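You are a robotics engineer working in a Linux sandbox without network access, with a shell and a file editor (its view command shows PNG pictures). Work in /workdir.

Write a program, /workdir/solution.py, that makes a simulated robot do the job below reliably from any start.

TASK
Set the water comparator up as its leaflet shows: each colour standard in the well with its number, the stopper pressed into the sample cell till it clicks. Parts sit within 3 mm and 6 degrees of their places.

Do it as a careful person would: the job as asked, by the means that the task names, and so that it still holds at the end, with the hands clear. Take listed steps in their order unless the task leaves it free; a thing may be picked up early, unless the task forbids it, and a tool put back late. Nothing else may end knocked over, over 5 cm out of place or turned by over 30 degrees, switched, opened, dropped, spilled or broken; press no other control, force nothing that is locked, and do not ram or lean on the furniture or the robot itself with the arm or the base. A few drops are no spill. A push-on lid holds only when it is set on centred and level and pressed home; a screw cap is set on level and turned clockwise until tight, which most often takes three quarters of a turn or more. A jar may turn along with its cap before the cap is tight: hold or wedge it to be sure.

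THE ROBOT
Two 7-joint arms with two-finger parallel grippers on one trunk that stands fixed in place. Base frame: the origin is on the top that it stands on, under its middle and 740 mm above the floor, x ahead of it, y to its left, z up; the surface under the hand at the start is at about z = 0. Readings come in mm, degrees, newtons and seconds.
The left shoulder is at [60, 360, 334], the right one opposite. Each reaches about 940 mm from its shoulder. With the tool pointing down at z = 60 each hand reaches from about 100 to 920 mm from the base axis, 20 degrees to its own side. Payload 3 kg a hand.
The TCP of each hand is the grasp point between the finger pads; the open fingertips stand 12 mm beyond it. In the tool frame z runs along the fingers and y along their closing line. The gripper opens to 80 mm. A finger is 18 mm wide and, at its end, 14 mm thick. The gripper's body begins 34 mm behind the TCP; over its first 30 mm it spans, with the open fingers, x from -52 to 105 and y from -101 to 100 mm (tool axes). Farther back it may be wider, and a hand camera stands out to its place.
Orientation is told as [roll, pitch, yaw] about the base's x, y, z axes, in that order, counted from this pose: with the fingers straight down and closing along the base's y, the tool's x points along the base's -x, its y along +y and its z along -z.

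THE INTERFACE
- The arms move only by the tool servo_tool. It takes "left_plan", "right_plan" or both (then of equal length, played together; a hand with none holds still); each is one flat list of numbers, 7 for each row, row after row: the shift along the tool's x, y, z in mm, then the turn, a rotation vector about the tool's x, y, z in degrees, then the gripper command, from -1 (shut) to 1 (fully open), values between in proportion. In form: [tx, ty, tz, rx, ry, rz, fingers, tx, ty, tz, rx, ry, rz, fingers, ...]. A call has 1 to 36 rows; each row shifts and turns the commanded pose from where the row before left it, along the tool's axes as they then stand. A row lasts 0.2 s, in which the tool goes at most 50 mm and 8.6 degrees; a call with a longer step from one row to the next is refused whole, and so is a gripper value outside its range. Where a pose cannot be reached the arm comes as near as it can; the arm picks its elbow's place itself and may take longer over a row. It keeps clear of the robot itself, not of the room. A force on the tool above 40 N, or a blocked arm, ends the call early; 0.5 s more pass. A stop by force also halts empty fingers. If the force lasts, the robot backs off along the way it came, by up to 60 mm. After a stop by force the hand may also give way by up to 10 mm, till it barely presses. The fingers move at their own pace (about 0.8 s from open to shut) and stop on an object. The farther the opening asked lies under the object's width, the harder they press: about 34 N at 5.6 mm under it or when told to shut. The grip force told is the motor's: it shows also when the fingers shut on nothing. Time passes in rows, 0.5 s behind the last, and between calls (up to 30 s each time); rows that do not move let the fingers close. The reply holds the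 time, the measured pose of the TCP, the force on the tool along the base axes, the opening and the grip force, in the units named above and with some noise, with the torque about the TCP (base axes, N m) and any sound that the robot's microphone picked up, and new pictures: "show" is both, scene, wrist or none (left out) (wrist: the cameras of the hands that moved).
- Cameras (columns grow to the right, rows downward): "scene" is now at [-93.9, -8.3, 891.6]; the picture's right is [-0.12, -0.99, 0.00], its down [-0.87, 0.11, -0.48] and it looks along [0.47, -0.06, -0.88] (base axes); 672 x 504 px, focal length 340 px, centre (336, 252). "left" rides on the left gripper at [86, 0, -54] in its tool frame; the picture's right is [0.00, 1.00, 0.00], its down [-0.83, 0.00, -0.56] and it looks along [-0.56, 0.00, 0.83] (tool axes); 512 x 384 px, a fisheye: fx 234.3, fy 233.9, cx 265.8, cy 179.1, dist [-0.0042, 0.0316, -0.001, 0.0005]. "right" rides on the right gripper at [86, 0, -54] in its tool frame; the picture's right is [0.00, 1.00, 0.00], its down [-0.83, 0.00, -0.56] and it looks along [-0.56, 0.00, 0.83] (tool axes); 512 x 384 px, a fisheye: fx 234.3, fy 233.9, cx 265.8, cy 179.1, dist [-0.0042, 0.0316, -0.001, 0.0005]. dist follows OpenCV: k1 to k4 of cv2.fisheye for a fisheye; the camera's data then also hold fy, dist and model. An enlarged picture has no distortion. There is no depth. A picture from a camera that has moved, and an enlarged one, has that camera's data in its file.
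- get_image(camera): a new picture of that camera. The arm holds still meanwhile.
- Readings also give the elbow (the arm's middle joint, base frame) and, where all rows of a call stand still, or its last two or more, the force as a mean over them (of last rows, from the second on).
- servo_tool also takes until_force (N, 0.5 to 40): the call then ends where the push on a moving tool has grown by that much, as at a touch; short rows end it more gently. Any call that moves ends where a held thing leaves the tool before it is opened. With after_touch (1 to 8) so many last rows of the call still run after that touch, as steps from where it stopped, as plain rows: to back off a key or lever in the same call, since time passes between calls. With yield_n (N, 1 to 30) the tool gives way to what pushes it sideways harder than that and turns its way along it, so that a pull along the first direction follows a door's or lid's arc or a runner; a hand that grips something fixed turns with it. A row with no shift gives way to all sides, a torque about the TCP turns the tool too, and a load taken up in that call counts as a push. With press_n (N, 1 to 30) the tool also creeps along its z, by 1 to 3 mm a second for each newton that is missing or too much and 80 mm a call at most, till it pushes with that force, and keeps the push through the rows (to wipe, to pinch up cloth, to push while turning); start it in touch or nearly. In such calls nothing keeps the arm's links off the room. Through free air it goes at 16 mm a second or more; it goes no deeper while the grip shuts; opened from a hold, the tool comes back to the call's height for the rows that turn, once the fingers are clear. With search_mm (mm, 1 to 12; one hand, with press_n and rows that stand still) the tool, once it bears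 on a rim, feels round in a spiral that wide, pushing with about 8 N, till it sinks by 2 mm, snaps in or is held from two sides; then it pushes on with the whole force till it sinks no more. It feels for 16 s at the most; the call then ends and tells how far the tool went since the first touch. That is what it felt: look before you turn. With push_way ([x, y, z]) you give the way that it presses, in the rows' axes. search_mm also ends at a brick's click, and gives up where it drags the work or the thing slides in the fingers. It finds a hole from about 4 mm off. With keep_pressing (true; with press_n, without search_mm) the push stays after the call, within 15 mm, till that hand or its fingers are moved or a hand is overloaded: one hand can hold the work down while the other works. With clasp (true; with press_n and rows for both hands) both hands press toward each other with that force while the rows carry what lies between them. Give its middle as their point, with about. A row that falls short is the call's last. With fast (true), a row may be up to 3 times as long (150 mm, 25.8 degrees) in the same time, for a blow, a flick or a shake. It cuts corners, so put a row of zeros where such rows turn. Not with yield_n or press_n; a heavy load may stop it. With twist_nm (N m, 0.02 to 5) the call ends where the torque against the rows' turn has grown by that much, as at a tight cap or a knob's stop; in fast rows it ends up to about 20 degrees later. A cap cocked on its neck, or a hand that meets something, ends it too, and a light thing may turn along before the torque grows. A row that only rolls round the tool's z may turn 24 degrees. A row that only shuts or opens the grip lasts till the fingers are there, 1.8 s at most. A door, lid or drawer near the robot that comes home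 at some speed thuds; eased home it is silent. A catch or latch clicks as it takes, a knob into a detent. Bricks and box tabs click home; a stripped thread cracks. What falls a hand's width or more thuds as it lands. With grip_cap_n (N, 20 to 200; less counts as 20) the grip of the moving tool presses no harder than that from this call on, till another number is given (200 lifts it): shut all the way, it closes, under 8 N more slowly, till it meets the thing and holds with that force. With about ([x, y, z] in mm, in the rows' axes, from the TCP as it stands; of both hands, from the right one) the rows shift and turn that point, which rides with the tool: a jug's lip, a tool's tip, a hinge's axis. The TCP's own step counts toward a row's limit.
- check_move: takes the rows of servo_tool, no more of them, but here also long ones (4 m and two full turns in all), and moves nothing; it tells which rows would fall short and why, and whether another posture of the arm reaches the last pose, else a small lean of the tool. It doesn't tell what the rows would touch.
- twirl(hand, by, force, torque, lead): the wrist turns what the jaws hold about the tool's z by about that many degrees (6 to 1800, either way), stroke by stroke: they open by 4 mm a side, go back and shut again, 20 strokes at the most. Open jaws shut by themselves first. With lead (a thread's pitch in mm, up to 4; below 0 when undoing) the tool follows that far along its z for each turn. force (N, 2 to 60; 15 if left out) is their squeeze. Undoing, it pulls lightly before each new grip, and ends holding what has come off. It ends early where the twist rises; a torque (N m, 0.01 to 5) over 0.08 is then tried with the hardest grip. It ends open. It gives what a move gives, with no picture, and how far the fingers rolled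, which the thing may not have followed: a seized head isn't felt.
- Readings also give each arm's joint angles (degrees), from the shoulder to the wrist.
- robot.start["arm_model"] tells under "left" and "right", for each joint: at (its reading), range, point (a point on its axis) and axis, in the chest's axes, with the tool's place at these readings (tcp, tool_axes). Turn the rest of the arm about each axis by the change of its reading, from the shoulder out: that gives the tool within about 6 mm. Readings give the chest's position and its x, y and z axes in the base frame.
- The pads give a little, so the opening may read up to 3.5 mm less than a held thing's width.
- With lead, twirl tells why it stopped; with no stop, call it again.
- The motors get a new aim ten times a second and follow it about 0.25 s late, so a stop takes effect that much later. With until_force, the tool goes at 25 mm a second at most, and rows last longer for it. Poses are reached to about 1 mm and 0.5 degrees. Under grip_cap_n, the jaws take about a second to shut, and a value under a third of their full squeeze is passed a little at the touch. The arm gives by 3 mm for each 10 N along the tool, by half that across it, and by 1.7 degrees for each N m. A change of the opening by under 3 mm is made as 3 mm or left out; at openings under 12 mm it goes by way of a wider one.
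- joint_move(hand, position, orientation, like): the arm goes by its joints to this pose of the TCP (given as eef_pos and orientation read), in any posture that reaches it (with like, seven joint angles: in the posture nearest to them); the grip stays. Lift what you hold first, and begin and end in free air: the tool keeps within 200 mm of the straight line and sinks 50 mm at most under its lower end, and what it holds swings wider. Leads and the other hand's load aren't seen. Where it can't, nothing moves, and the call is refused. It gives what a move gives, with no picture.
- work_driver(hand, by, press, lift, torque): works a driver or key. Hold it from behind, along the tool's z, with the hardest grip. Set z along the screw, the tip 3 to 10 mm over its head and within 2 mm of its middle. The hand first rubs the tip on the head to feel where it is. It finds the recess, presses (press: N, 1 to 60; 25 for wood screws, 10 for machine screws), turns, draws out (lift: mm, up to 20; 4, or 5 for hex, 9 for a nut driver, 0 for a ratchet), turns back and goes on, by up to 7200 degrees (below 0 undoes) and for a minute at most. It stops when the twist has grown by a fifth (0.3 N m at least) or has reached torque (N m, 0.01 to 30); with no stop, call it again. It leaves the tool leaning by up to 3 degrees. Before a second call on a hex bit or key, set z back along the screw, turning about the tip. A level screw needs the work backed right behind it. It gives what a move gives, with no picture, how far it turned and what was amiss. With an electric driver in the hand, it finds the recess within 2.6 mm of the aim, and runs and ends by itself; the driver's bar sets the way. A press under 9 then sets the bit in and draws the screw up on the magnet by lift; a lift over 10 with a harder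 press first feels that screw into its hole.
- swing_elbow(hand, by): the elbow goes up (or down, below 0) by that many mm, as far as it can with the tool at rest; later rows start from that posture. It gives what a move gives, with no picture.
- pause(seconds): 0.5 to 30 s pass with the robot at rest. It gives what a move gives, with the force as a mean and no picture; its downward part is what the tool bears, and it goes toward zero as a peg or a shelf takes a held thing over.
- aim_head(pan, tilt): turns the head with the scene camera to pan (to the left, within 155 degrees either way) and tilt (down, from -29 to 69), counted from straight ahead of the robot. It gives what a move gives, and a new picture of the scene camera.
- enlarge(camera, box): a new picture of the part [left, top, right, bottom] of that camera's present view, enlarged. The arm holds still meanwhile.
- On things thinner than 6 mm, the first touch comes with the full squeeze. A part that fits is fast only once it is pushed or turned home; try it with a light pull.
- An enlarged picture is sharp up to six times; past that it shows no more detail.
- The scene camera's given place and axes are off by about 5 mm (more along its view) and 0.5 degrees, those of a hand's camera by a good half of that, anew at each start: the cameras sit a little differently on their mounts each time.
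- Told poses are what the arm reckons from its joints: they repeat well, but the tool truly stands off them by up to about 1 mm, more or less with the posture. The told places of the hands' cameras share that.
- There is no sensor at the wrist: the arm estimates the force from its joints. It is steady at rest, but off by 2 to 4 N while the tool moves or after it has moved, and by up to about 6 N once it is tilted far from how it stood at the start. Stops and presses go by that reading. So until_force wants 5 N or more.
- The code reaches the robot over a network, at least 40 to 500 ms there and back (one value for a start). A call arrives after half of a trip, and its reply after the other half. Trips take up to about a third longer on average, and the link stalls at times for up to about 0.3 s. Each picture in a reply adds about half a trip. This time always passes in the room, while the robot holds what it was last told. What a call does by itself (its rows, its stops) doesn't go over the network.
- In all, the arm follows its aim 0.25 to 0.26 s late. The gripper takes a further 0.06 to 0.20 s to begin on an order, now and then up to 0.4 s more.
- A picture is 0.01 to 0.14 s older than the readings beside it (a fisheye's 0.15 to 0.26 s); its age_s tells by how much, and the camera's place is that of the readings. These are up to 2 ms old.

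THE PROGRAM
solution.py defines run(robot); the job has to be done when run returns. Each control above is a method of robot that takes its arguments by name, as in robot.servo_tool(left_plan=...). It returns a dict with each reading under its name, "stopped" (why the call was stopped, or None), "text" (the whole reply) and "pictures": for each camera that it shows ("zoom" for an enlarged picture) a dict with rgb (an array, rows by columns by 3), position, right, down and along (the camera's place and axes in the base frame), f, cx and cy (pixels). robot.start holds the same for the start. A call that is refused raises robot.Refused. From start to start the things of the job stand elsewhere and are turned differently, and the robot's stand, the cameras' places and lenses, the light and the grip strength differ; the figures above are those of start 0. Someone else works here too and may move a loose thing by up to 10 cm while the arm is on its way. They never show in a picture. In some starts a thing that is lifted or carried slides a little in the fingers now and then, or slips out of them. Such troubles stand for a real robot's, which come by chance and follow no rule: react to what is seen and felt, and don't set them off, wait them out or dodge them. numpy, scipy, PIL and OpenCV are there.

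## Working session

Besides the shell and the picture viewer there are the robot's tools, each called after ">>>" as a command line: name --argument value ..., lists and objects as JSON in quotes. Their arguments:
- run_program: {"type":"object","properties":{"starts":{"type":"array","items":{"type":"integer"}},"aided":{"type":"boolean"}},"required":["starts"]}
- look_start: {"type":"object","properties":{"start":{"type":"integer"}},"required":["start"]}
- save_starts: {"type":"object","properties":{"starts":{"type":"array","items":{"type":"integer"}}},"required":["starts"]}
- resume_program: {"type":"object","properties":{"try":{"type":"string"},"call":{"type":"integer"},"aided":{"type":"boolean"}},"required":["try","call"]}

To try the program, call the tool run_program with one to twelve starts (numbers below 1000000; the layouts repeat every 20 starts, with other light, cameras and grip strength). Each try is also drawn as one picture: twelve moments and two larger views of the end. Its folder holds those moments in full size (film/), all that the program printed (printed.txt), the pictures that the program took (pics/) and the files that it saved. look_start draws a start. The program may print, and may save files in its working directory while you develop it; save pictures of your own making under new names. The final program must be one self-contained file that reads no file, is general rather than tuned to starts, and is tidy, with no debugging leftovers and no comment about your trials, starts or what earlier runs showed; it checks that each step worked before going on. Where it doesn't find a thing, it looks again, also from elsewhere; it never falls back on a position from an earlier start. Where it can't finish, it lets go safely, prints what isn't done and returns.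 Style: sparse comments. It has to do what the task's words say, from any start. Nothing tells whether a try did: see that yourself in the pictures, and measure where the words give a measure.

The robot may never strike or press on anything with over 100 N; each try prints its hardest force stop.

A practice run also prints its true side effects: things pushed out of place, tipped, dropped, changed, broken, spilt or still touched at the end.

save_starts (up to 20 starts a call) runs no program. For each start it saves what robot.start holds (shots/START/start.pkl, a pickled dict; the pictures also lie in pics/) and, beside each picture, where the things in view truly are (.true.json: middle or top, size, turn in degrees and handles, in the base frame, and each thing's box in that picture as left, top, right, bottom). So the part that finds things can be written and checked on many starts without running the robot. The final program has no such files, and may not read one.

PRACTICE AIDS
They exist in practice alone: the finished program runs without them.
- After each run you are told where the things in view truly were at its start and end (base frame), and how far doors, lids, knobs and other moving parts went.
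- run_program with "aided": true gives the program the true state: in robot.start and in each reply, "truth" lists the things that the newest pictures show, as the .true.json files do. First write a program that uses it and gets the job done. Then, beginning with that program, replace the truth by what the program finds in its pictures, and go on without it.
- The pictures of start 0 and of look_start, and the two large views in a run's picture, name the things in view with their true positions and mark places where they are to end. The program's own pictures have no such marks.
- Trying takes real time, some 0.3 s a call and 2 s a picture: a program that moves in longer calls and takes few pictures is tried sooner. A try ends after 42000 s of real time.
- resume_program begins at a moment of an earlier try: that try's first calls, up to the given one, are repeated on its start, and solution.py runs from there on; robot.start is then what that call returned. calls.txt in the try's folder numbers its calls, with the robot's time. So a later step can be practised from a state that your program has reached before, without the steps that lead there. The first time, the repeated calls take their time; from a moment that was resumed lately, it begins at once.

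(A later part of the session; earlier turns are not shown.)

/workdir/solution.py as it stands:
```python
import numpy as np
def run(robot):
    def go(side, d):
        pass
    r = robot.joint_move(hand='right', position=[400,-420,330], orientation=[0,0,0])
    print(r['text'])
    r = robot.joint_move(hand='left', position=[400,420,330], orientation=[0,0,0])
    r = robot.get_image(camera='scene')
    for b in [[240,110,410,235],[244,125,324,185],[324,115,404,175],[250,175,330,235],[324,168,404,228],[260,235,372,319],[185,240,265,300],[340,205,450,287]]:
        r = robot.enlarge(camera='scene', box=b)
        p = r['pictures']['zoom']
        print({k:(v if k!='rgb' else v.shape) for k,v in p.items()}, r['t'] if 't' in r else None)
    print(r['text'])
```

```bash
cd /workdir; ls -R runs/002_start0; cat runs/002_start0/calls.txt; python3 -c "
from PIL import Image
import glob
fs=sorted(glob.glob('runs/002_start0/pics/*zoom*.png'))
print(fs)
for j in range(2):
    M=Image.new('RGB',(672*2,504*2))
    for i,f in enumerate((fs[1:5],[fs[0]]+fs[5:])[j]):
        M.paste(Image.open(f),((i%2)*672,(i//2)*504))
    M.save(f'pics/z{j}.png')
"
```

```text
runs/002_start0:
calls.txt
film
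film.png
pics
printed.txt
solution.py

runs/002_start0/film:
00_0s.png
01_0s.png
02_5s.png
03_5s.png
04_5s.png
05_5s.png
06_10s.png
07_10s.png
08_10s.png
09_10s.png
10_10s.png
11_10s.png

runs/002_start0/pics:
000_left.json
000_left.png
000_right.json
000_right.png
000_scene.json
000_scene.png
003_scene.json
003_scene.png
004_zoom.json
004_zoom.png
005_zoom.json
005_zoom.png
006_zoom.json
006_zoom.png
007_zoom.json
007_zoom.png
008_zoom.json
008_zoom.png
009_zoom.json
009_zoom.png
010_zoom.json
010_zoom.png
011_zoom.json
011_zoom.png
1 2.2 s joint_move
2 4.0 s joint_move
3 4.5 s get_image
4 5.1 s enlarge
5 5.8 s enlarge
6 6.4 s enlarge
7 7.1 s enlarge
8 7.7 s enlarge
9 8.3 s enlarge
10 8.9 s enlarge
11 9.7 s enlarge
['runs/002_start0/pics/004_zoom.png', 'runs/002_start0/pics/005_zoom.png', 'runs/002_start0/pics/006_zoom.png', 'runs/002_start0/pics/007_zoom.png', 'runs/002_start0/pics/008_zoom.png', 'runs/002_start0/pics/009_zoom.png', 'runs/002_start0/pics/010_zoom.png', 'runs/002_start0/pics/011_zoom.png']
```

View /workdir/pics/z0.png

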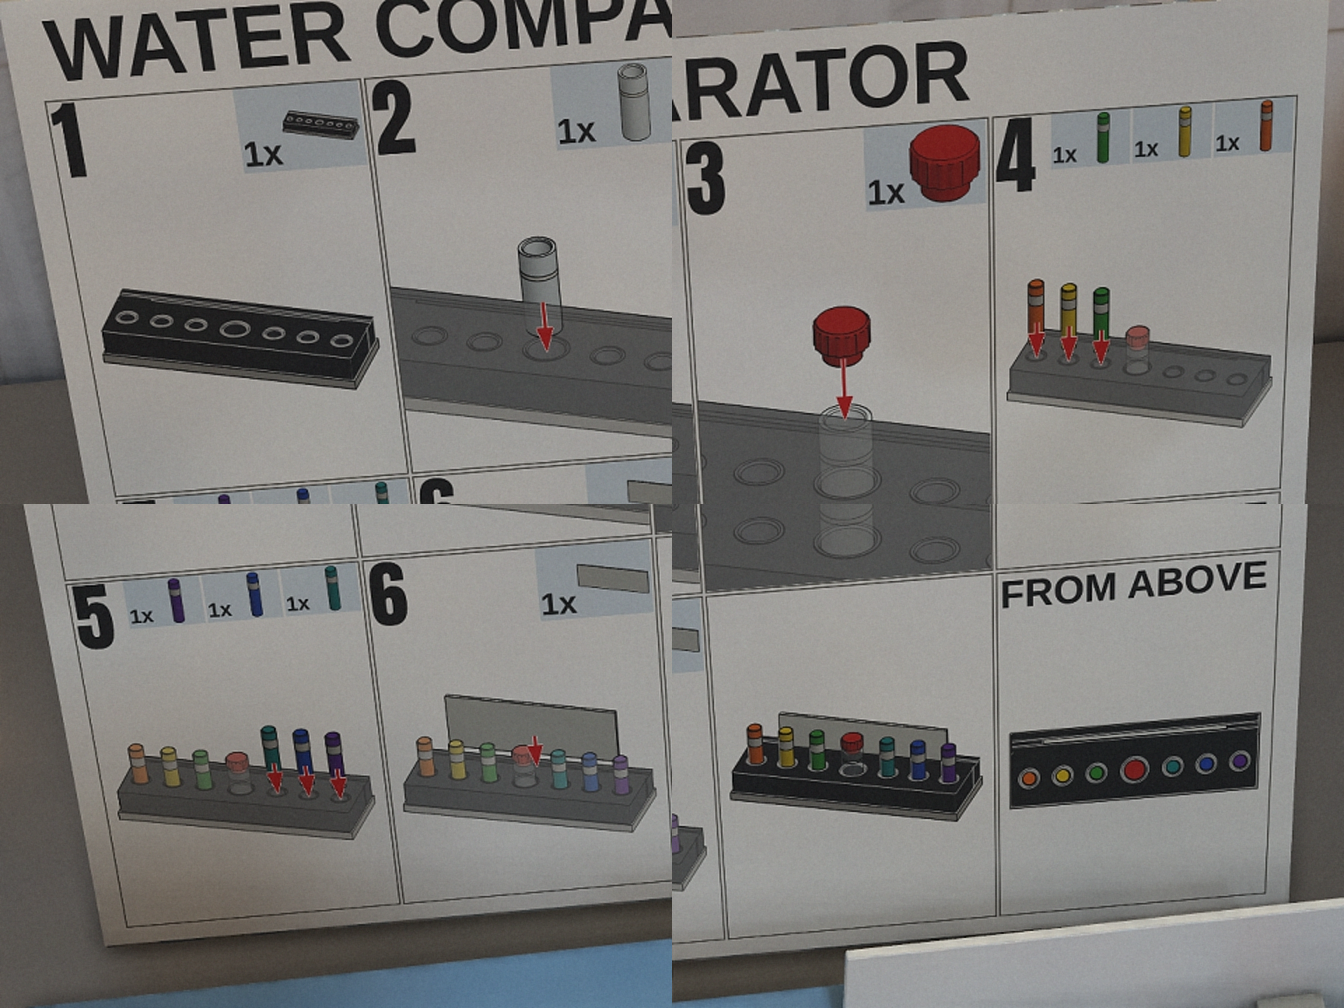

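View /workdir/pics/z1.png

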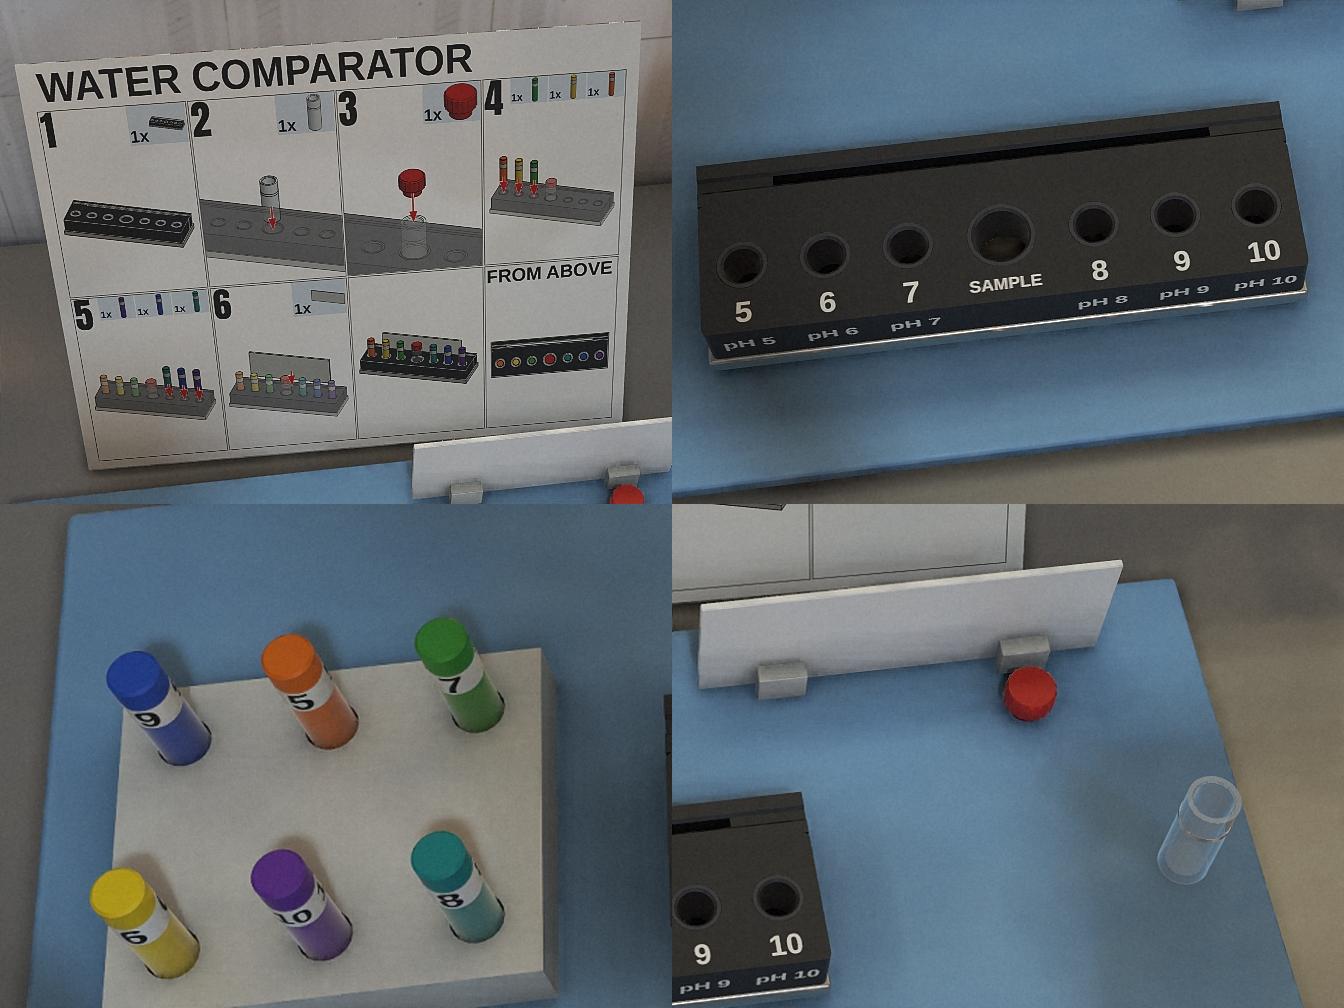

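View /workdir/runs/003_start13/pics/000_scene.png

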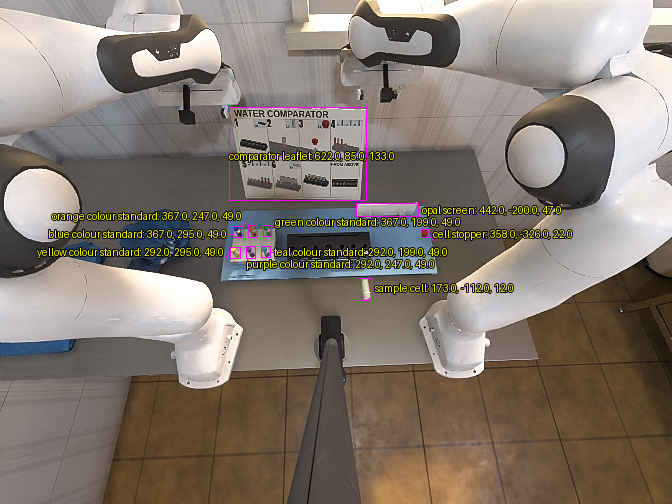

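```bash
mkdir -p /workdir/dev; cd /workdir
cat > dev/lib0.py <<'EOF'
import numpy as np
from scipy.spatial.transform import Rotation as Rot
R0 = np.diag([-1.0, 1.0, -1.0])
def rpy(r=0, p=0, y=0):
    return Rot.from_euler('xyz', [r, p, y], degrees=True).as_matrix() @ R0
class Bot:
    def __init__(s, robot):
        s.r = robot; s.last = robot.start; s.g = {'left': 1.0, 'right': 1.0}
    def call(s, name, **k):
        o = getattr(s.r, name)(**k)
        if 'left_eef_pos' in o: s.last = o
        return o
    def pose(s, h):
        return np.array(s.last[h + '_eef_pos']), rpy(*s.last[h + '_orientation'])
    def go(s, h, p=None, R=None, width=None, step=40, hold=0, **k):
        p0, Ra = s.pose(h)
        p = p0 if p is None else np.array(p, float); R = Ra if R is None else R
        if width is not None: s.g[h] = width / 40 - 1
        rv = Rot.from_matrix(Ra.T @ R).as_rotvec()
        n = int(max(1, np.ceil(np.linalg.norm(p - p0) / step), np.ceil(np.degrees(np.linalg.norm(rv)) / 8)))
        rows = []
        for i in range(n):
            Ri = Ra @ Rot.from_rotvec(rv * i / n).as_matrix()
            rows += list(Ri.T @ (p - p0) / n) + list(np.degrees(rv) / n) + [s.g[h]]
        rows += ([0] * 6 + [s.g[h]]) * hold
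        o = s.call('servo_tool', **{h + '_plan': [float(v) for v in rows]}, **k)
        print(h, 'to', np.round(p, 1), '->', o[h + '_eef_pos'], o[h + '_orientation'], 'F', o[h + '_contact_force'], 'w', o[h + '_grip_width'], o[h + '_grip_force'], 't', o['t'], o['stopped'], o['text'].split('head pan')[-1].split('\n', 1)[1:] )
        return o
def truth(o, name):
    return [t for t in o['truth'] if name in t['name']]
EOF
cat > dev/e1.py <<'EOF'
def run(robot):
    b = Bot(robot)
    print(type(robot.start['truth']), str(robot.start['truth'])[:300])
    b.go('right', [450,-330,300], rpy())
    b.go('left', [380,250,280], rpy())
    b.go('left', [340,0,200], rpy(), show='both')
    b.go('left', [330,0,130], rpy(), show='wrist')
    o=b.call('enlarge', camera='left', box=[130,20,400,222]); print(o['text'], list(o.keys()))
    b.call('enlarge', camera='left', box=[216,70,316,145])
    b.call('enlarge', camera='left', box=[130,220,230,295])
    b.go('left', [300,0,80], rpy(), show='wrist')
    b.go('left', [300,0,80], rpy(), width=30, hold=4, show='wrist')
    b.call('enlarge', camera='left', box=[186,200,346,320])
    b.go('left', [300,0,200], rpy(), width=80)
    b.go('left', [350,250,200], rpy(), show='wrist')
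    b.go('right', [380,-300,150], rpy(), show='both')
    b.go('right', [330,-313,130], rpy(), show='wrist')
    b.call('enlarge', camera='right', box=[186,100,346,220])
    b.go('right', [400,-258,130], rpy(), show='wrist')
    b.call('enlarge', camera='right', box=[186,100,346,220])
    b.go('right', [350,-258,250], rpy())
    b.go('right', [350,-100,250], rpy(0,0,90), show='both')
    b.go('right', [350,-60,150], rpy(0,0,90), show='wrist')
    b.go('left', [350,150,150], rpy(), show='none')
    b.go('right', [350,-60,250], rpy(30,0,90), show='both')
EOF
cat dev/lib0.py dev/e1.py > solution.py
```

```text
(no output)
```

>>> run_program --starts '[0]' --aided true

```text
start 0: the program ran to its end; ended at 39 s after 22 calls; force stops 0; side effects: none; picture: runs/004_start0/film.png
truly, at the start (base frame, mm): orange colour standard middle [367.0, 247.0, 49.0], turned -90.0 degrees; yellow colour standard middle [292.0, 295.0, 49.0], turned -90.0 degrees; green colour standard middle [367.0, 199.0, 49.0], turned -90.0 degrees; teal colour standard middle [292.0, 199.0, 49.0], turned -90.0 degrees; blue colour standard middle [367.0, 295.0, 49.0], turned -90.0 degrees; purple colour standard middle [292.0, 247.0, 49.0], turned -90.0 degrees; sample cell middle [317.0, -313.0, 43.0], turned 125.0 degrees; opal screen middle [442.0, -200.0, 47.0], turned -90.0 degrees; cell stopper middle [410.0, -258.0, 22.0], turned 147.0 degrees; comparator leaflet middle [594.0, -68.0, 133.0], turned -91.0 degrees; blue parts board middle [347.0, 0.0, 18.0], turned -90.0 degrees; comparator block middle [314.0, 0.0, 32.0], turned -90.0 degrees; blue work t-shirt middle [355.0, 568.0, 44.0], its own corners (two of the hem, then the upper outer ends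) [[449.0, 577.0, 5.0], [344.0, 548.0, 2.0], [435.0, 697.0, 12.0], [424.0, 508.0, 1.0]], the middle of its top edge [244.0, 600.0, 5.0], 12% lying open
truly, at the end (base frame, mm): orange colour standard middle [367.0, 247.0, 49.0], turned -90.0 degrees; yellow colour standard middle [292.0, 295.0, 49.0], turned -90.0 degrees; green colour standard middle [367.0, 199.0, 49.0], turned -90.0 degrees; teal colour standard middle [292.0, 199.0, 49.0], turned -90.0 degrees; blue colour standard middle [367.0, 295.0, 49.0], turned -90.0 degrees; purple colour standard middle [292.0, 247.0, 49.0], turned -90.0 degrees; sample cell middle [317.0, -313.0, 43.0], turned 125.0 degrees; opal screen middle [442.0, -200.0, 47.0], turned -90.0 degrees; cell stopper middle [410.0, -258.0, 22.0], turned 147.0 degrees; blue parts board middle [347.0, 0.0, 18.0], turned -90.0 degrees; comparator block middle [314.0, 0.0, 32.0], turned -90.0 degrees; comparator leaflet middle [594.0, -68.0, 133.0], turned -91.0 degrees; blue work t-shirt middle [355.0, 568.0, 44.0], its own corners (two of the hem, then the upper outer ends) [[449.0, 577.0, 5.0], [344.0, 548.0, 2.0], [435.0, 697.0, 12.0], [424.0, 508.0, 1.0]], the middle of its top edge [244.0, 600.0, 5.0], 12% lying open
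<class 'list'> [{'name': 'orange colour standard', 'centre': [367.0, 247.0, 49.0], 'size': [16.0, 16.0, 74.0], 'yaw': -90.0, 'tilt': 0, 'foot_top_z': [12.0, 86.0]}, {'name': 'yellow colour standard', 'centre': [292.0, 295.0, 49.0], 'size': [16.0, 16.0, 74.0], 'yaw': -90.0, 'tilt': 0, 'foot_top_z': [12.0, 86.0]}, {
right to [ 450. -330.  300.] -> [449.6, -330.1, 299.8] [0.1, -0.3, 0.0] F [-1.4, 1.7, -0.7] w 80.0 0.1 t 1.8 None []
left to [380. 250. 280.] -> [379.5, 249.5, 279.4] [0.0, -0.3, -0.1] F [2.4, -0.7, -1.4] w 80.0 0.0 t 3.3 None []
left to [340.   0. 200.] -> [340.2, -0.1, 201.3] [0.1, 0.1, 0.1] F [3.0, 1.5, -1.5] w 80.0 0.0 t 5.7 None []
left to [330.   0. 130.] -> [330.4, 0.5, 129.3] [0.0, 0.1, 0.0] F [3.2, -0.4, 0.4] w 80.0 0.0 t 7.4 None []
1.40 times; it has an f, cx and cy of its own ['stopped', 'text', '1.40 times; it has an f, cx and cy of its own', 'truth', 'pictures']
left to [300.   0.  80.] -> [299.5, -0.5, 79.7] [-0.2, 0.1, 0.1] F [3.3, -0.9, 0.1] w 80.0 0.0 t 10.8 None []
left to [300.   0.  80.] -> [300.5, 0.5, 80.5] [0.3, 0.1, 0.1] F [3.5, -1.6, -0.7] w 30.4 0.1 t 12.9 None []
left to [300.   0. 200.] -> [299.4, 0.8, 199.8] [-0.4, -0.1, -0.3] F [2.5, -0.9, -1.1] w 79.7 0.0 t 15.4 None []
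left to [350. 250. 200.] -> [349.6, 249.8, 201.3] [-0.1, -0.2, 0.0] F [3.0, -0.7, -1.0] w 79.7 0.0 t 17.9 None []
right to [ 380. -300.  150.] -> [379.6, -300.7, 150.6] [0.0, -0.1, 0.0] F [0.4, 0.1, 0.3] w 80.0 0.0 t 20.1 None []
right to [ 330. -313.  130.] -> [329.7, -313.5, 129.4] [0.0, -0.2, -0.1] F [0.0, 0.3, -1.0] w 80.0 0.1 t 23.9 None []
right to [ 400. -258.  130.] -> [400.4, -256.8, 130.1] [0.0, 0.6, 0.0] F [-1.4, 0.6, -1.2] w 80.0 0.0 t 26.2 None []
right to [ 350. -258.  250.] -> [348.6, -258.2, 249.2] [0.2, -0.5, 0.0] F [-0.5, 0.3, -2.3] w 80.0 0.0 t 28.7 None []
right to [ 350. -100.  250.] -> [350.8, -100.2, 249.5] [0.1, 0.1, 90.4] F [-0.2, 0.3, -0.8] w 80.0 0.2 t 32.0 None []
right to [350. -60. 150.] -> [349.7, -60.7, 150.3] [0.4, 0.0, 89.5] F [0.0, -0.1, -0.3] w 80.0 0.1 t 34.0 None []
left to [350. 150. 150.] -> [349.7, 150.1, 149.1] [0.1, 0.3, 0.1] F [2.8, 0.2, -1.0] w 79.7 0.0 t 36.3 None []
right to [350. -60. 250.] -> [349.6, -59.0, 249.0] [29.7, 0.0, 90.1] F [-1.0, -0.2, -2.2] w 80.0 0.0 t 38.0 None []
```

```bash
cd /workdir; cat > dev/mont.py <<'EOF'
import sys
from PIL import Image, ImageDraw
def mont(out, fs, cols=3, w=512):
    h=w*3//4
    rows=(len(fs)+cols-1)//cols
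    M=Image.new('RGB',(w*cols,h*rows))
    for i,f in enumerate(fs):
        im=Image.open(f).convert('RGB').resize((w,h),Image.LANCZOS)
        ImageDraw.Draw(im).text((3,3),'/'.join(f.split('/')[-3::2]),fill=(255,255,0))
        M.paste(im,((i%cols)*w,(i//cols)*h))
    M.save(out)
if __name__=='__main__':
    mont(sys.argv[1], sys.argv[4:], int(sys.argv[2]), int(sys.argv[3]))
EOF
ls runs/004_start0/pics/*.png; P=runs/004_start0/pics; python3 dev/mont.py pics/a.png 3 512 $P/003_left.png $P/004_left.png $P/005_zoom.png $P/006_zoom.png $P/007_zoom.png $P/008_left.png $P/009_left.png $P/010_zoom.png $P/012_left.png;  python3 dev/mont.py pics/b.png 3 512 $P/013_right.png $P/014_right.png $P/015_zoom.png $P/016_right.png $P/017_zoom.png $P/019_right.png $P/020_right.png $P/022_right.png $P/022_scene.png
```

```text
runs/004_start0/pics/000_left.png
runs/004_start0/pics/000_right.png
runs/004_start0/pics/000_scene.png
runs/004_start0/pics/003_left.png
runs/004_start0/pics/003_scene.png
runs/004_start0/pics/004_left.png
runs/004_start0/pics/005_zoom.png
runs/004_start0/pics/006_zoom.png
runs/004_start0/pics/007_zoom.png
runs/004_start0/pics/008_left.png
runs/004_start0/pics/010_left.png
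runs/004_start0/pics/011_zoom.png
runs/004_start0/pics/013_left.png
runs/004_start0/pics/015_right.png
runs/004_start0/pics/015_scene.png
runs/004_start0/pics/016_right.png
runs/004_start0/pics/017_zoom.png
runs/004_start0/pics/018_right.png
runs/004_start0/pics/020_zoom.png
runs/004_start0/pics/022_right.png
runs/004_start0/pics/022_scene.png
runs/004_start0/pics/023_right.png
runs/004_start0/pics/025_right.png
runs/004_start0/pics/025_scene.pngTraceback (most recent call last):
  File "/workdir/dev/mont.py", line 13, in <module>
    mont(sys.argv[1], sys.argv[4:], int(sys.argv[2]), int(sys.argv[3]))
    ~~~~^^^^^^^^^^^^^^^^^^^^^^^^^^^^^^^^^^^^^^^^^^^^^^^^^^^^^^^^^^^^^^^
  File "/workdir/dev/mont.py", line 8, in mont
    im=Image.open(f).convert('RGB').resize((w,h),Image.LANCZOS)
       ~~~~~~~~~~^^^
    fp = builtins.open(filename, "rb")
FileNotFoundError: [Errno 2] No such file or directory: 'runs/004_start0/pics/009_left.png'
Traceback (most recent call last):
  File "/workdir/dev/mont.py", line 13, in <module>
    mont(sys.argv[1], sys.argv[4:], int(sys.argv[2]), int(sys.argv[3]))
    ~~~~^^^^^^^^^^^^^^^^^^^^^^^^^^^^^^^^^^^^^^^^^^^^^^^^^^^^^^^^^^^^^^^
  File "/workdir/dev/mont.py", line 8, in mont
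    im=Image.open(f).convert('RGB').resize((w,h),Image.LANCZOS)
       ~~~~~~~~~~^^^
FileNotFoundError: [Errno 2] No such file or directory: 'runs/004_start0/pics/013_right.png'
```

View /workdir/pics/a.png

```text
The path /workdir/pics/a.png does not exist. Please provide a valid path.
```

View /workdir/pics/b.png

```text
The path /workdir/pics/b.png does not exist. Please provide a valid path.
```

```bash
cd /workdir; cat runs/004_start0/calls.txt | tr '\n' ';'; P=runs/004_start0/pics; python3 dev/mont.py pics/a.png 3 512 $P/003_left.png $P/004_left.png $P/005_zoom.png $P/006_zoom.png $P/007_zoom.png $P/008_left.png $P/010_left.png $P/011_zoom.png $P/013_left.png;  python3 dev/mont.py pics/b.png 3 512 $P/015_right.png $P/016_right.png $P/017_zoom.png $P/018_right.png $P/020_zoom.png $P/022_right.png $P/023_right.png $P/025_right.png $P/025_scene.png; cat $P/005_zoom.json $P/006_zoom.json $P/004_left.json
```

```text
1 1.8 s servo_tool;2 3.3 s servo_tool;3 5.7 s servo_tool;4 7.4 s servo_tool;5 8.0 s enlarge;6 8.7 s enlarge;7 9.2 s enlarge;8 10.8 s servo_tool;9 12.9 s servo_tool;10 13.6 s enlarge;11 15.4 s servo_tool;12 17.9 s servo_tool;13 20.1 s servo_tool;14 23.9 s servo_tool;15 24.4 s enlarge;16 26.2 s servo_tool;17 26.8 s enlarge;18 28.7 s servo_tool;19 32.0 s servo_tool;20 34.0 s servo_tool;21 36.3 s servo_tool;22 38.0 s servo_tool;{"position": [244.7, 0.7, 183.4], "right": [0.0006, 1.0, -0.0032], "down": [0.8269, 0.0014, 0.5624], "along": [0.5624, -0.0031, -0.8269], "f": 328.8, "cx": 257.7, "cy": 372.8, "age_s": 0.243}{"position": [244.8, 0.7, 183.5], "right": [0.0004, 1.0, -0.0033], "down": [0.8268, 0.0015, 0.5625], "along": [0.5625, -0.003, -0.8268], "f": 1094.0, "cx": 254.9, "cy": 615.9, "age_s": 0.218}{"position": [245.1, 0.9, 183.2], "right": [0.0012,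 1.0, -0.0014], "down": [0.8269, -0.0001, 0.5624], "along": [0.5624, -0.0019, -0.8269], "f": 234.3, "cx": 265.8, "cy": 179.1, "fy": 233.9, "dist": [-0.0042, 0.0316, -0.001, 0.0005], "model": "fisheye", "age_s": 0.229}
```

View /workdir/pics/a.png

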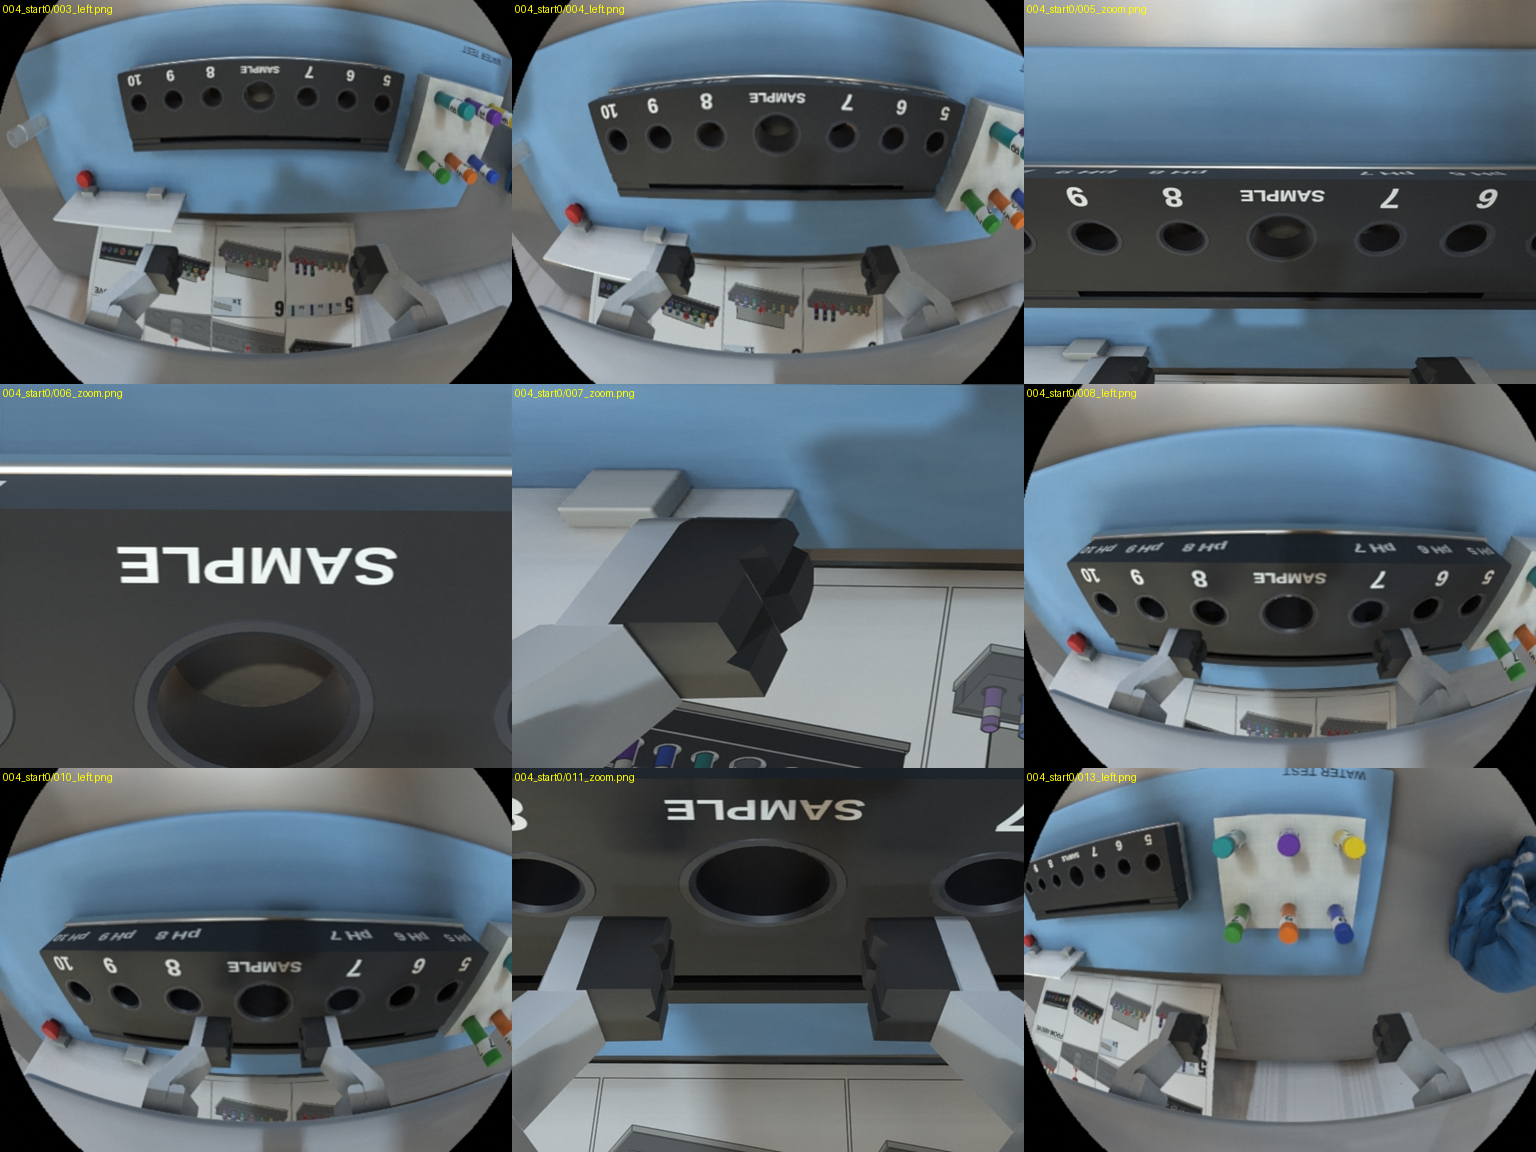

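View /workdir/pics/b.png

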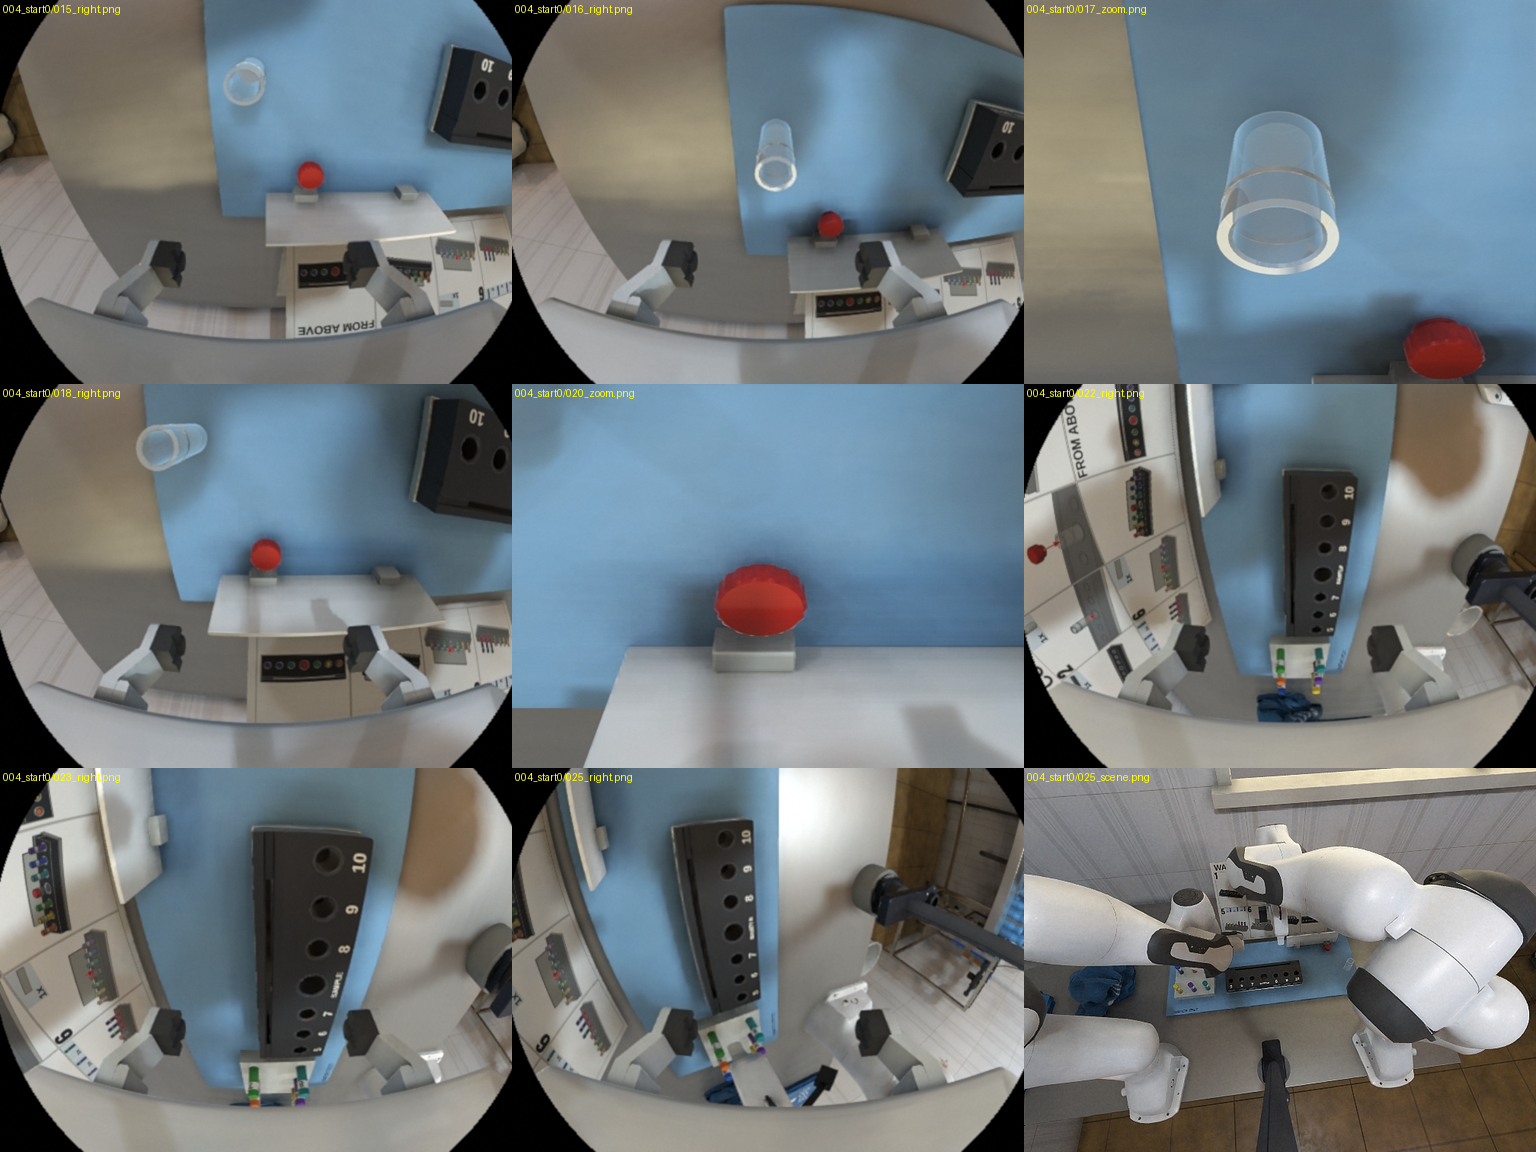

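```bash
cd /workdir; cat > dev/e2.py <<'EOF'
def run(robot):
    b = Bot(robot)
    b.go('left', [400,450,300], rpy())
    b.go('right', [350,-250,330], rpy())
    c = robot.start['pictures']['scene']
    P = np.array([280,-60,330.])
    v = P - c['position']; v/=np.linalg.norm(v)
    z = np.array([0,1.,0]); z -= v*(v@z); z/=np.linalg.norm(z)
    def box(P, w):
        d = P - c['position']; u = c['cx']+c['f']*(d@c['right'])/(d@c['along']); t = c['cy']+c['f']*(d@c['down'])/(d@c['along'])
        return [int(u-w), int(t-w*.75), int(u+w), int(t+w*.75)]
    y = -v
    R = np.stack([np.cross(y,z), y, z],1)
    b.go('right', P, R, hold=3)
    b.call('enlarge', camera='scene', box=box(P-70*z, 90))
    b.go('right', P, R@Rot.from_euler('z',-90,degrees=True).as_matrix(), hold=3)
    b.call('enlarge', camera='scene', box=box(P-70*z, 90))
    b.go('right', P, None, width=30, hold=5)
    b.call('enlarge', camera='scene', box=box(P-20*z, 56))
    b.go('right', P, R@Rot.from_euler('z',-45,degrees=True).as_matrix(), hold=3)
    b.call('enlarge', camera='scene', box=box(P-70*z, 90))
EOF
cat dev/lib0.py dev/e2.py > solution.py
```

```text
(no output)
```

>>> run_program --starts '[0]'

```text
start 0: the program ran to its end; ended at 17 s after 10 calls; force stops 0; side effects: none; picture: runs/005_start0/film.png
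truly, at the start (base frame, mm): orange colour standard middle [367.0, 247.0, 49.0], turned -90.0 degrees; yellow colour standard middle [292.0, 295.0, 49.0], turned -90.0 degrees; green colour standard middle [367.0, 199.0, 49.0], turned -90.0 degrees; teal colour standard middle [292.0, 199.0, 49.0], turned -90.0 degrees; blue colour standard middle [367.0, 295.0, 49.0], turned -90.0 degrees; purple colour standard middle [292.0, 247.0, 49.0], turned -90.0 degrees; sample cell middle [317.0, -313.0, 43.0], turned 125.0 degrees; opal screen middle [442.0, -200.0, 47.0], turned -90.0 degrees; cell stopper middle [410.0, -258.0, 22.0], turned 147.0 degrees; comparator leaflet middle [594.0, -68.0, 133.0], turned -91.0 degrees; blue parts board middle [347.0, 0.0, 18.0], turned -90.0 degrees; comparator block middle [314.0, 0.0, 32.0], turned -90.0 degrees; blue work t-shirt middle [355.0, 568.0, 44.0], its own corners (two of the hem, then the upper outer ends) [[449.0, 577.0, 5.0], [344.0, 548.0, 2.0], [435.0, 697.0, 12.0], [424.0, 508.0, 1.0]], the middle of its top edge [244.0, 600.0, 5.0], 12% lying open
truly, at the end (base frame, mm): orange colour standard middle [367.0, 247.0, 49.0], turned -90.0 degrees; yellow colour standard middle [292.0, 295.0, 49.0], turned -90.0 degrees; green colour standard middle [367.0, 199.0, 49.0], turned -90.0 degrees; teal colour standard middle [292.0, 199.0, 49.0], turned -90.0 degrees; blue colour standard middle [367.0, 295.0, 49.0], turned -90.0 degrees; purple colour standard middle [292.0, 247.0, 49.0], turned -90.0 degrees; sample cell middle [317.0, -313.0, 43.0], turned 125.0 degrees; opal screen middle [442.0, -200.0, 47.0], turned -90.0 degrees; cell stopper middle [410.0, -258.0, 22.0], turned 147.0 degrees; blue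 work t-shirt middle [355.0, 568.0, 44.0], its own corners (two of the hem, then the upper outer ends) [[449.0, 577.0, 5.0], [344.0, 548.0, 2.0], [435.0, 697.0, 12.0], [424.0, 508.0, 1.0]], the middle of its top edge [244.0, 600.0, 5.0], 12% lying open; comparator block middle [314.0, 0.0, 32.0], turned -90.0 degrees; blue parts board middle [347.0, 0.0, 18.0], turned -90.0 degrees; comparator leaflet middle [594.0, -68.0, 133.0], turned -91.0 degrees
left to [400. 450. 300.] -> [399.5, 449.6, 299.5] [-0.1, -0.1, -0.2] F [2.9, -0.5, -0.4] w 80.0 0.1 t 2.0 None []
right to [ 350. -250.  330.] -> [349.2, -250.4, 329.8] [0.0, -0.3, 0.0] F [-0.2, -0.4, -1.1] w 80.0 0.0 t 4.5 None []
right to [280. -60. 330.] -> [308.7, -136.8, 330.6] [49.1, -20.6, 6.7] F [-3.9, 2.6, -0.9] w 80.0 0.0 t 7.1 None []
right to [280. -60. 330.] -> [309.2, -134.6, 330.6] [49.0, -21.9, 7.6] F [-4.2, 3.1, -1.1] w 80.0 0.1 t 8.8 None []
right to [280. -60. 330.] -> [279.6, -59.9, 330.7] [49.0, -21.6, 7.6] F [-3.3, 2.5, -2.2] w 30.4 0.1 t 12.0 None []
right to [280. -60. 330.] -> [280.0, -60.3, 329.8] [73.1, -78.4, 14.2] F [-4.0, 4.0, -3.0] w 30.4 0.1 t 16.0 None []
```

```bash
cd /workdir; P=runs/005_start0/pics; ls $P/*zoom.png;  python3 dev/mont.py pics/a.png 2 672 $P/*zoom.png
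```

```text
runs/005_start0/pics/005_zoom.png
runs/005_start0/pics/007_zoom.png
runs/005_start0/pics/009_zoom.png
runs/005_start0/pics/012_zoom.png
```

View /workdir/pics/a.png

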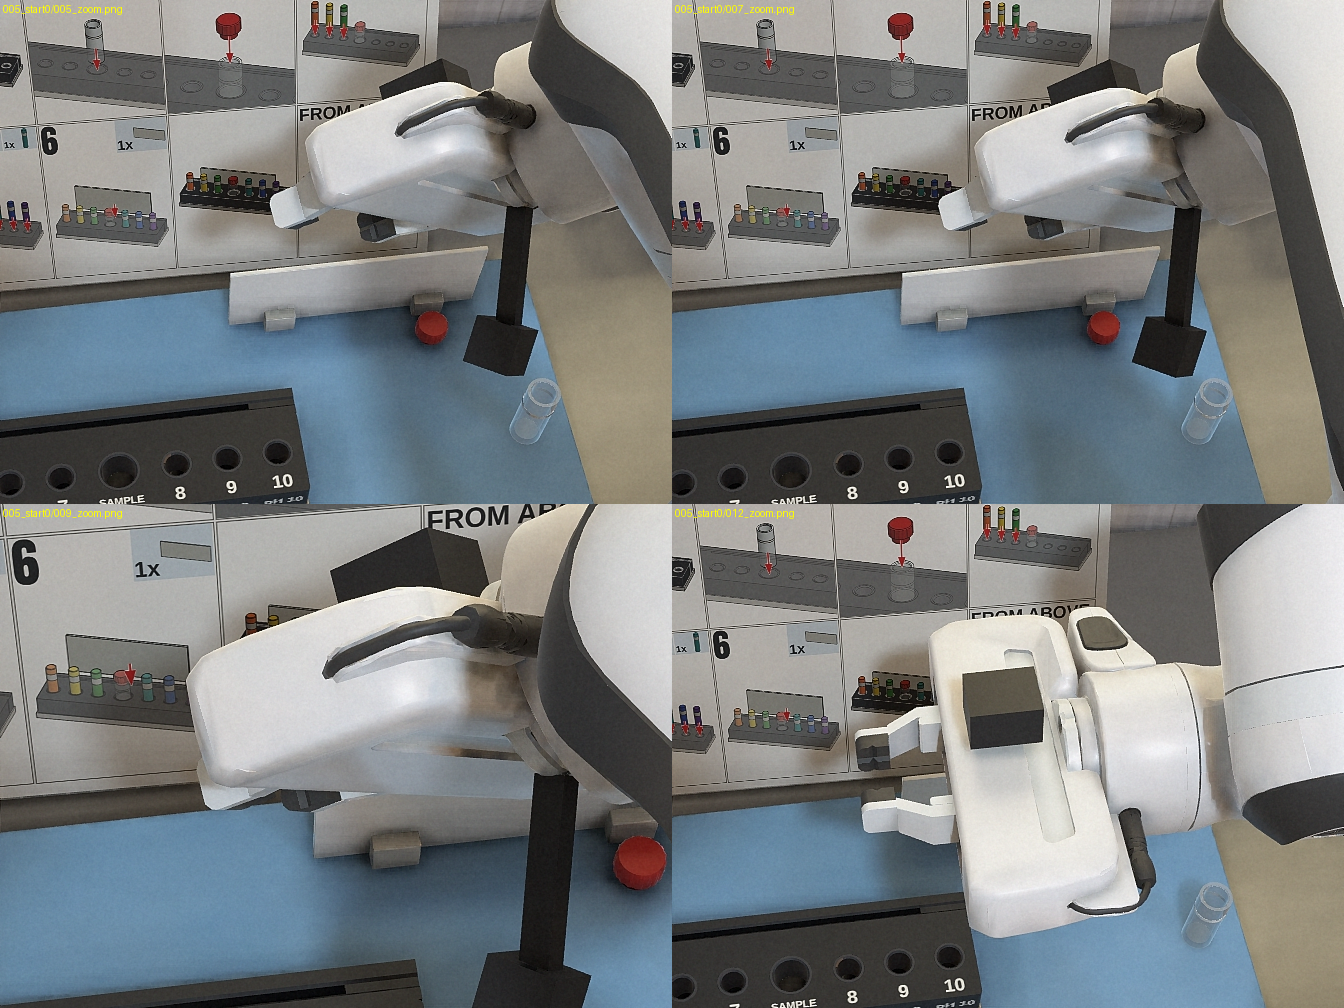

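```bash
cd /workdir; cat > dev/e2.py <<'EOF'
def run(robot):
    b = Bot(robot)
    b.go('left', [400,450,300], rpy())
    b.go('right', [350,-250,330], rpy())
    c = robot.start['pictures']['scene']
    P = np.array([330,-60,350.])
    v = P - c['position']; v/=np.linalg.norm(v)
    z = np.array([0,1.,0]); z -= v*(v@z); z/=np.linalg.norm(z)
    def box(P, w):
        d = P - c['position']; u = c['cx']+c['f']*(d@c['right'])/(d@c['along']); t = c['cy']+c['f']*(d@c['down'])/(d@c['along'])
        return [int(u-w), int(t-w*.75), int(u+w), int(t+w*.75)]
    y = -v
    R = np.stack([np.cross(y,z), y, z],1)
    def eul(R): return [float(a) for a in Rot.from_matrix(R@R0).as_euler('xyz',degrees=True)]
    for a in [0,-90,-180]:
        Ra = R@Rot.from_euler('z',a,degrees=True).as_matrix()
        try:
            o = b.call('joint_move', hand='right', position=[float(x) for x in P], orientation=eul(Ra)); print(eul(Ra), o['right_eef_pos'], o['right_orientation'], o['right_joint angles'])
        except robot.Refused as e: print('ref', e)
        o = b.go('right', P, Ra, hold=3, width=30)
        b.call('enlarge', camera='scene', box=box(P-70*z, 90))
    print(o['text'])
    o = robot.check_move(right_plan=[0,0,400,0,0,0,1, 0,0,0,0,0,170,1]); print(o)
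EOF
cat dev/lib0.py dev/e2.py > solution.py
```

```text
(no output)
```

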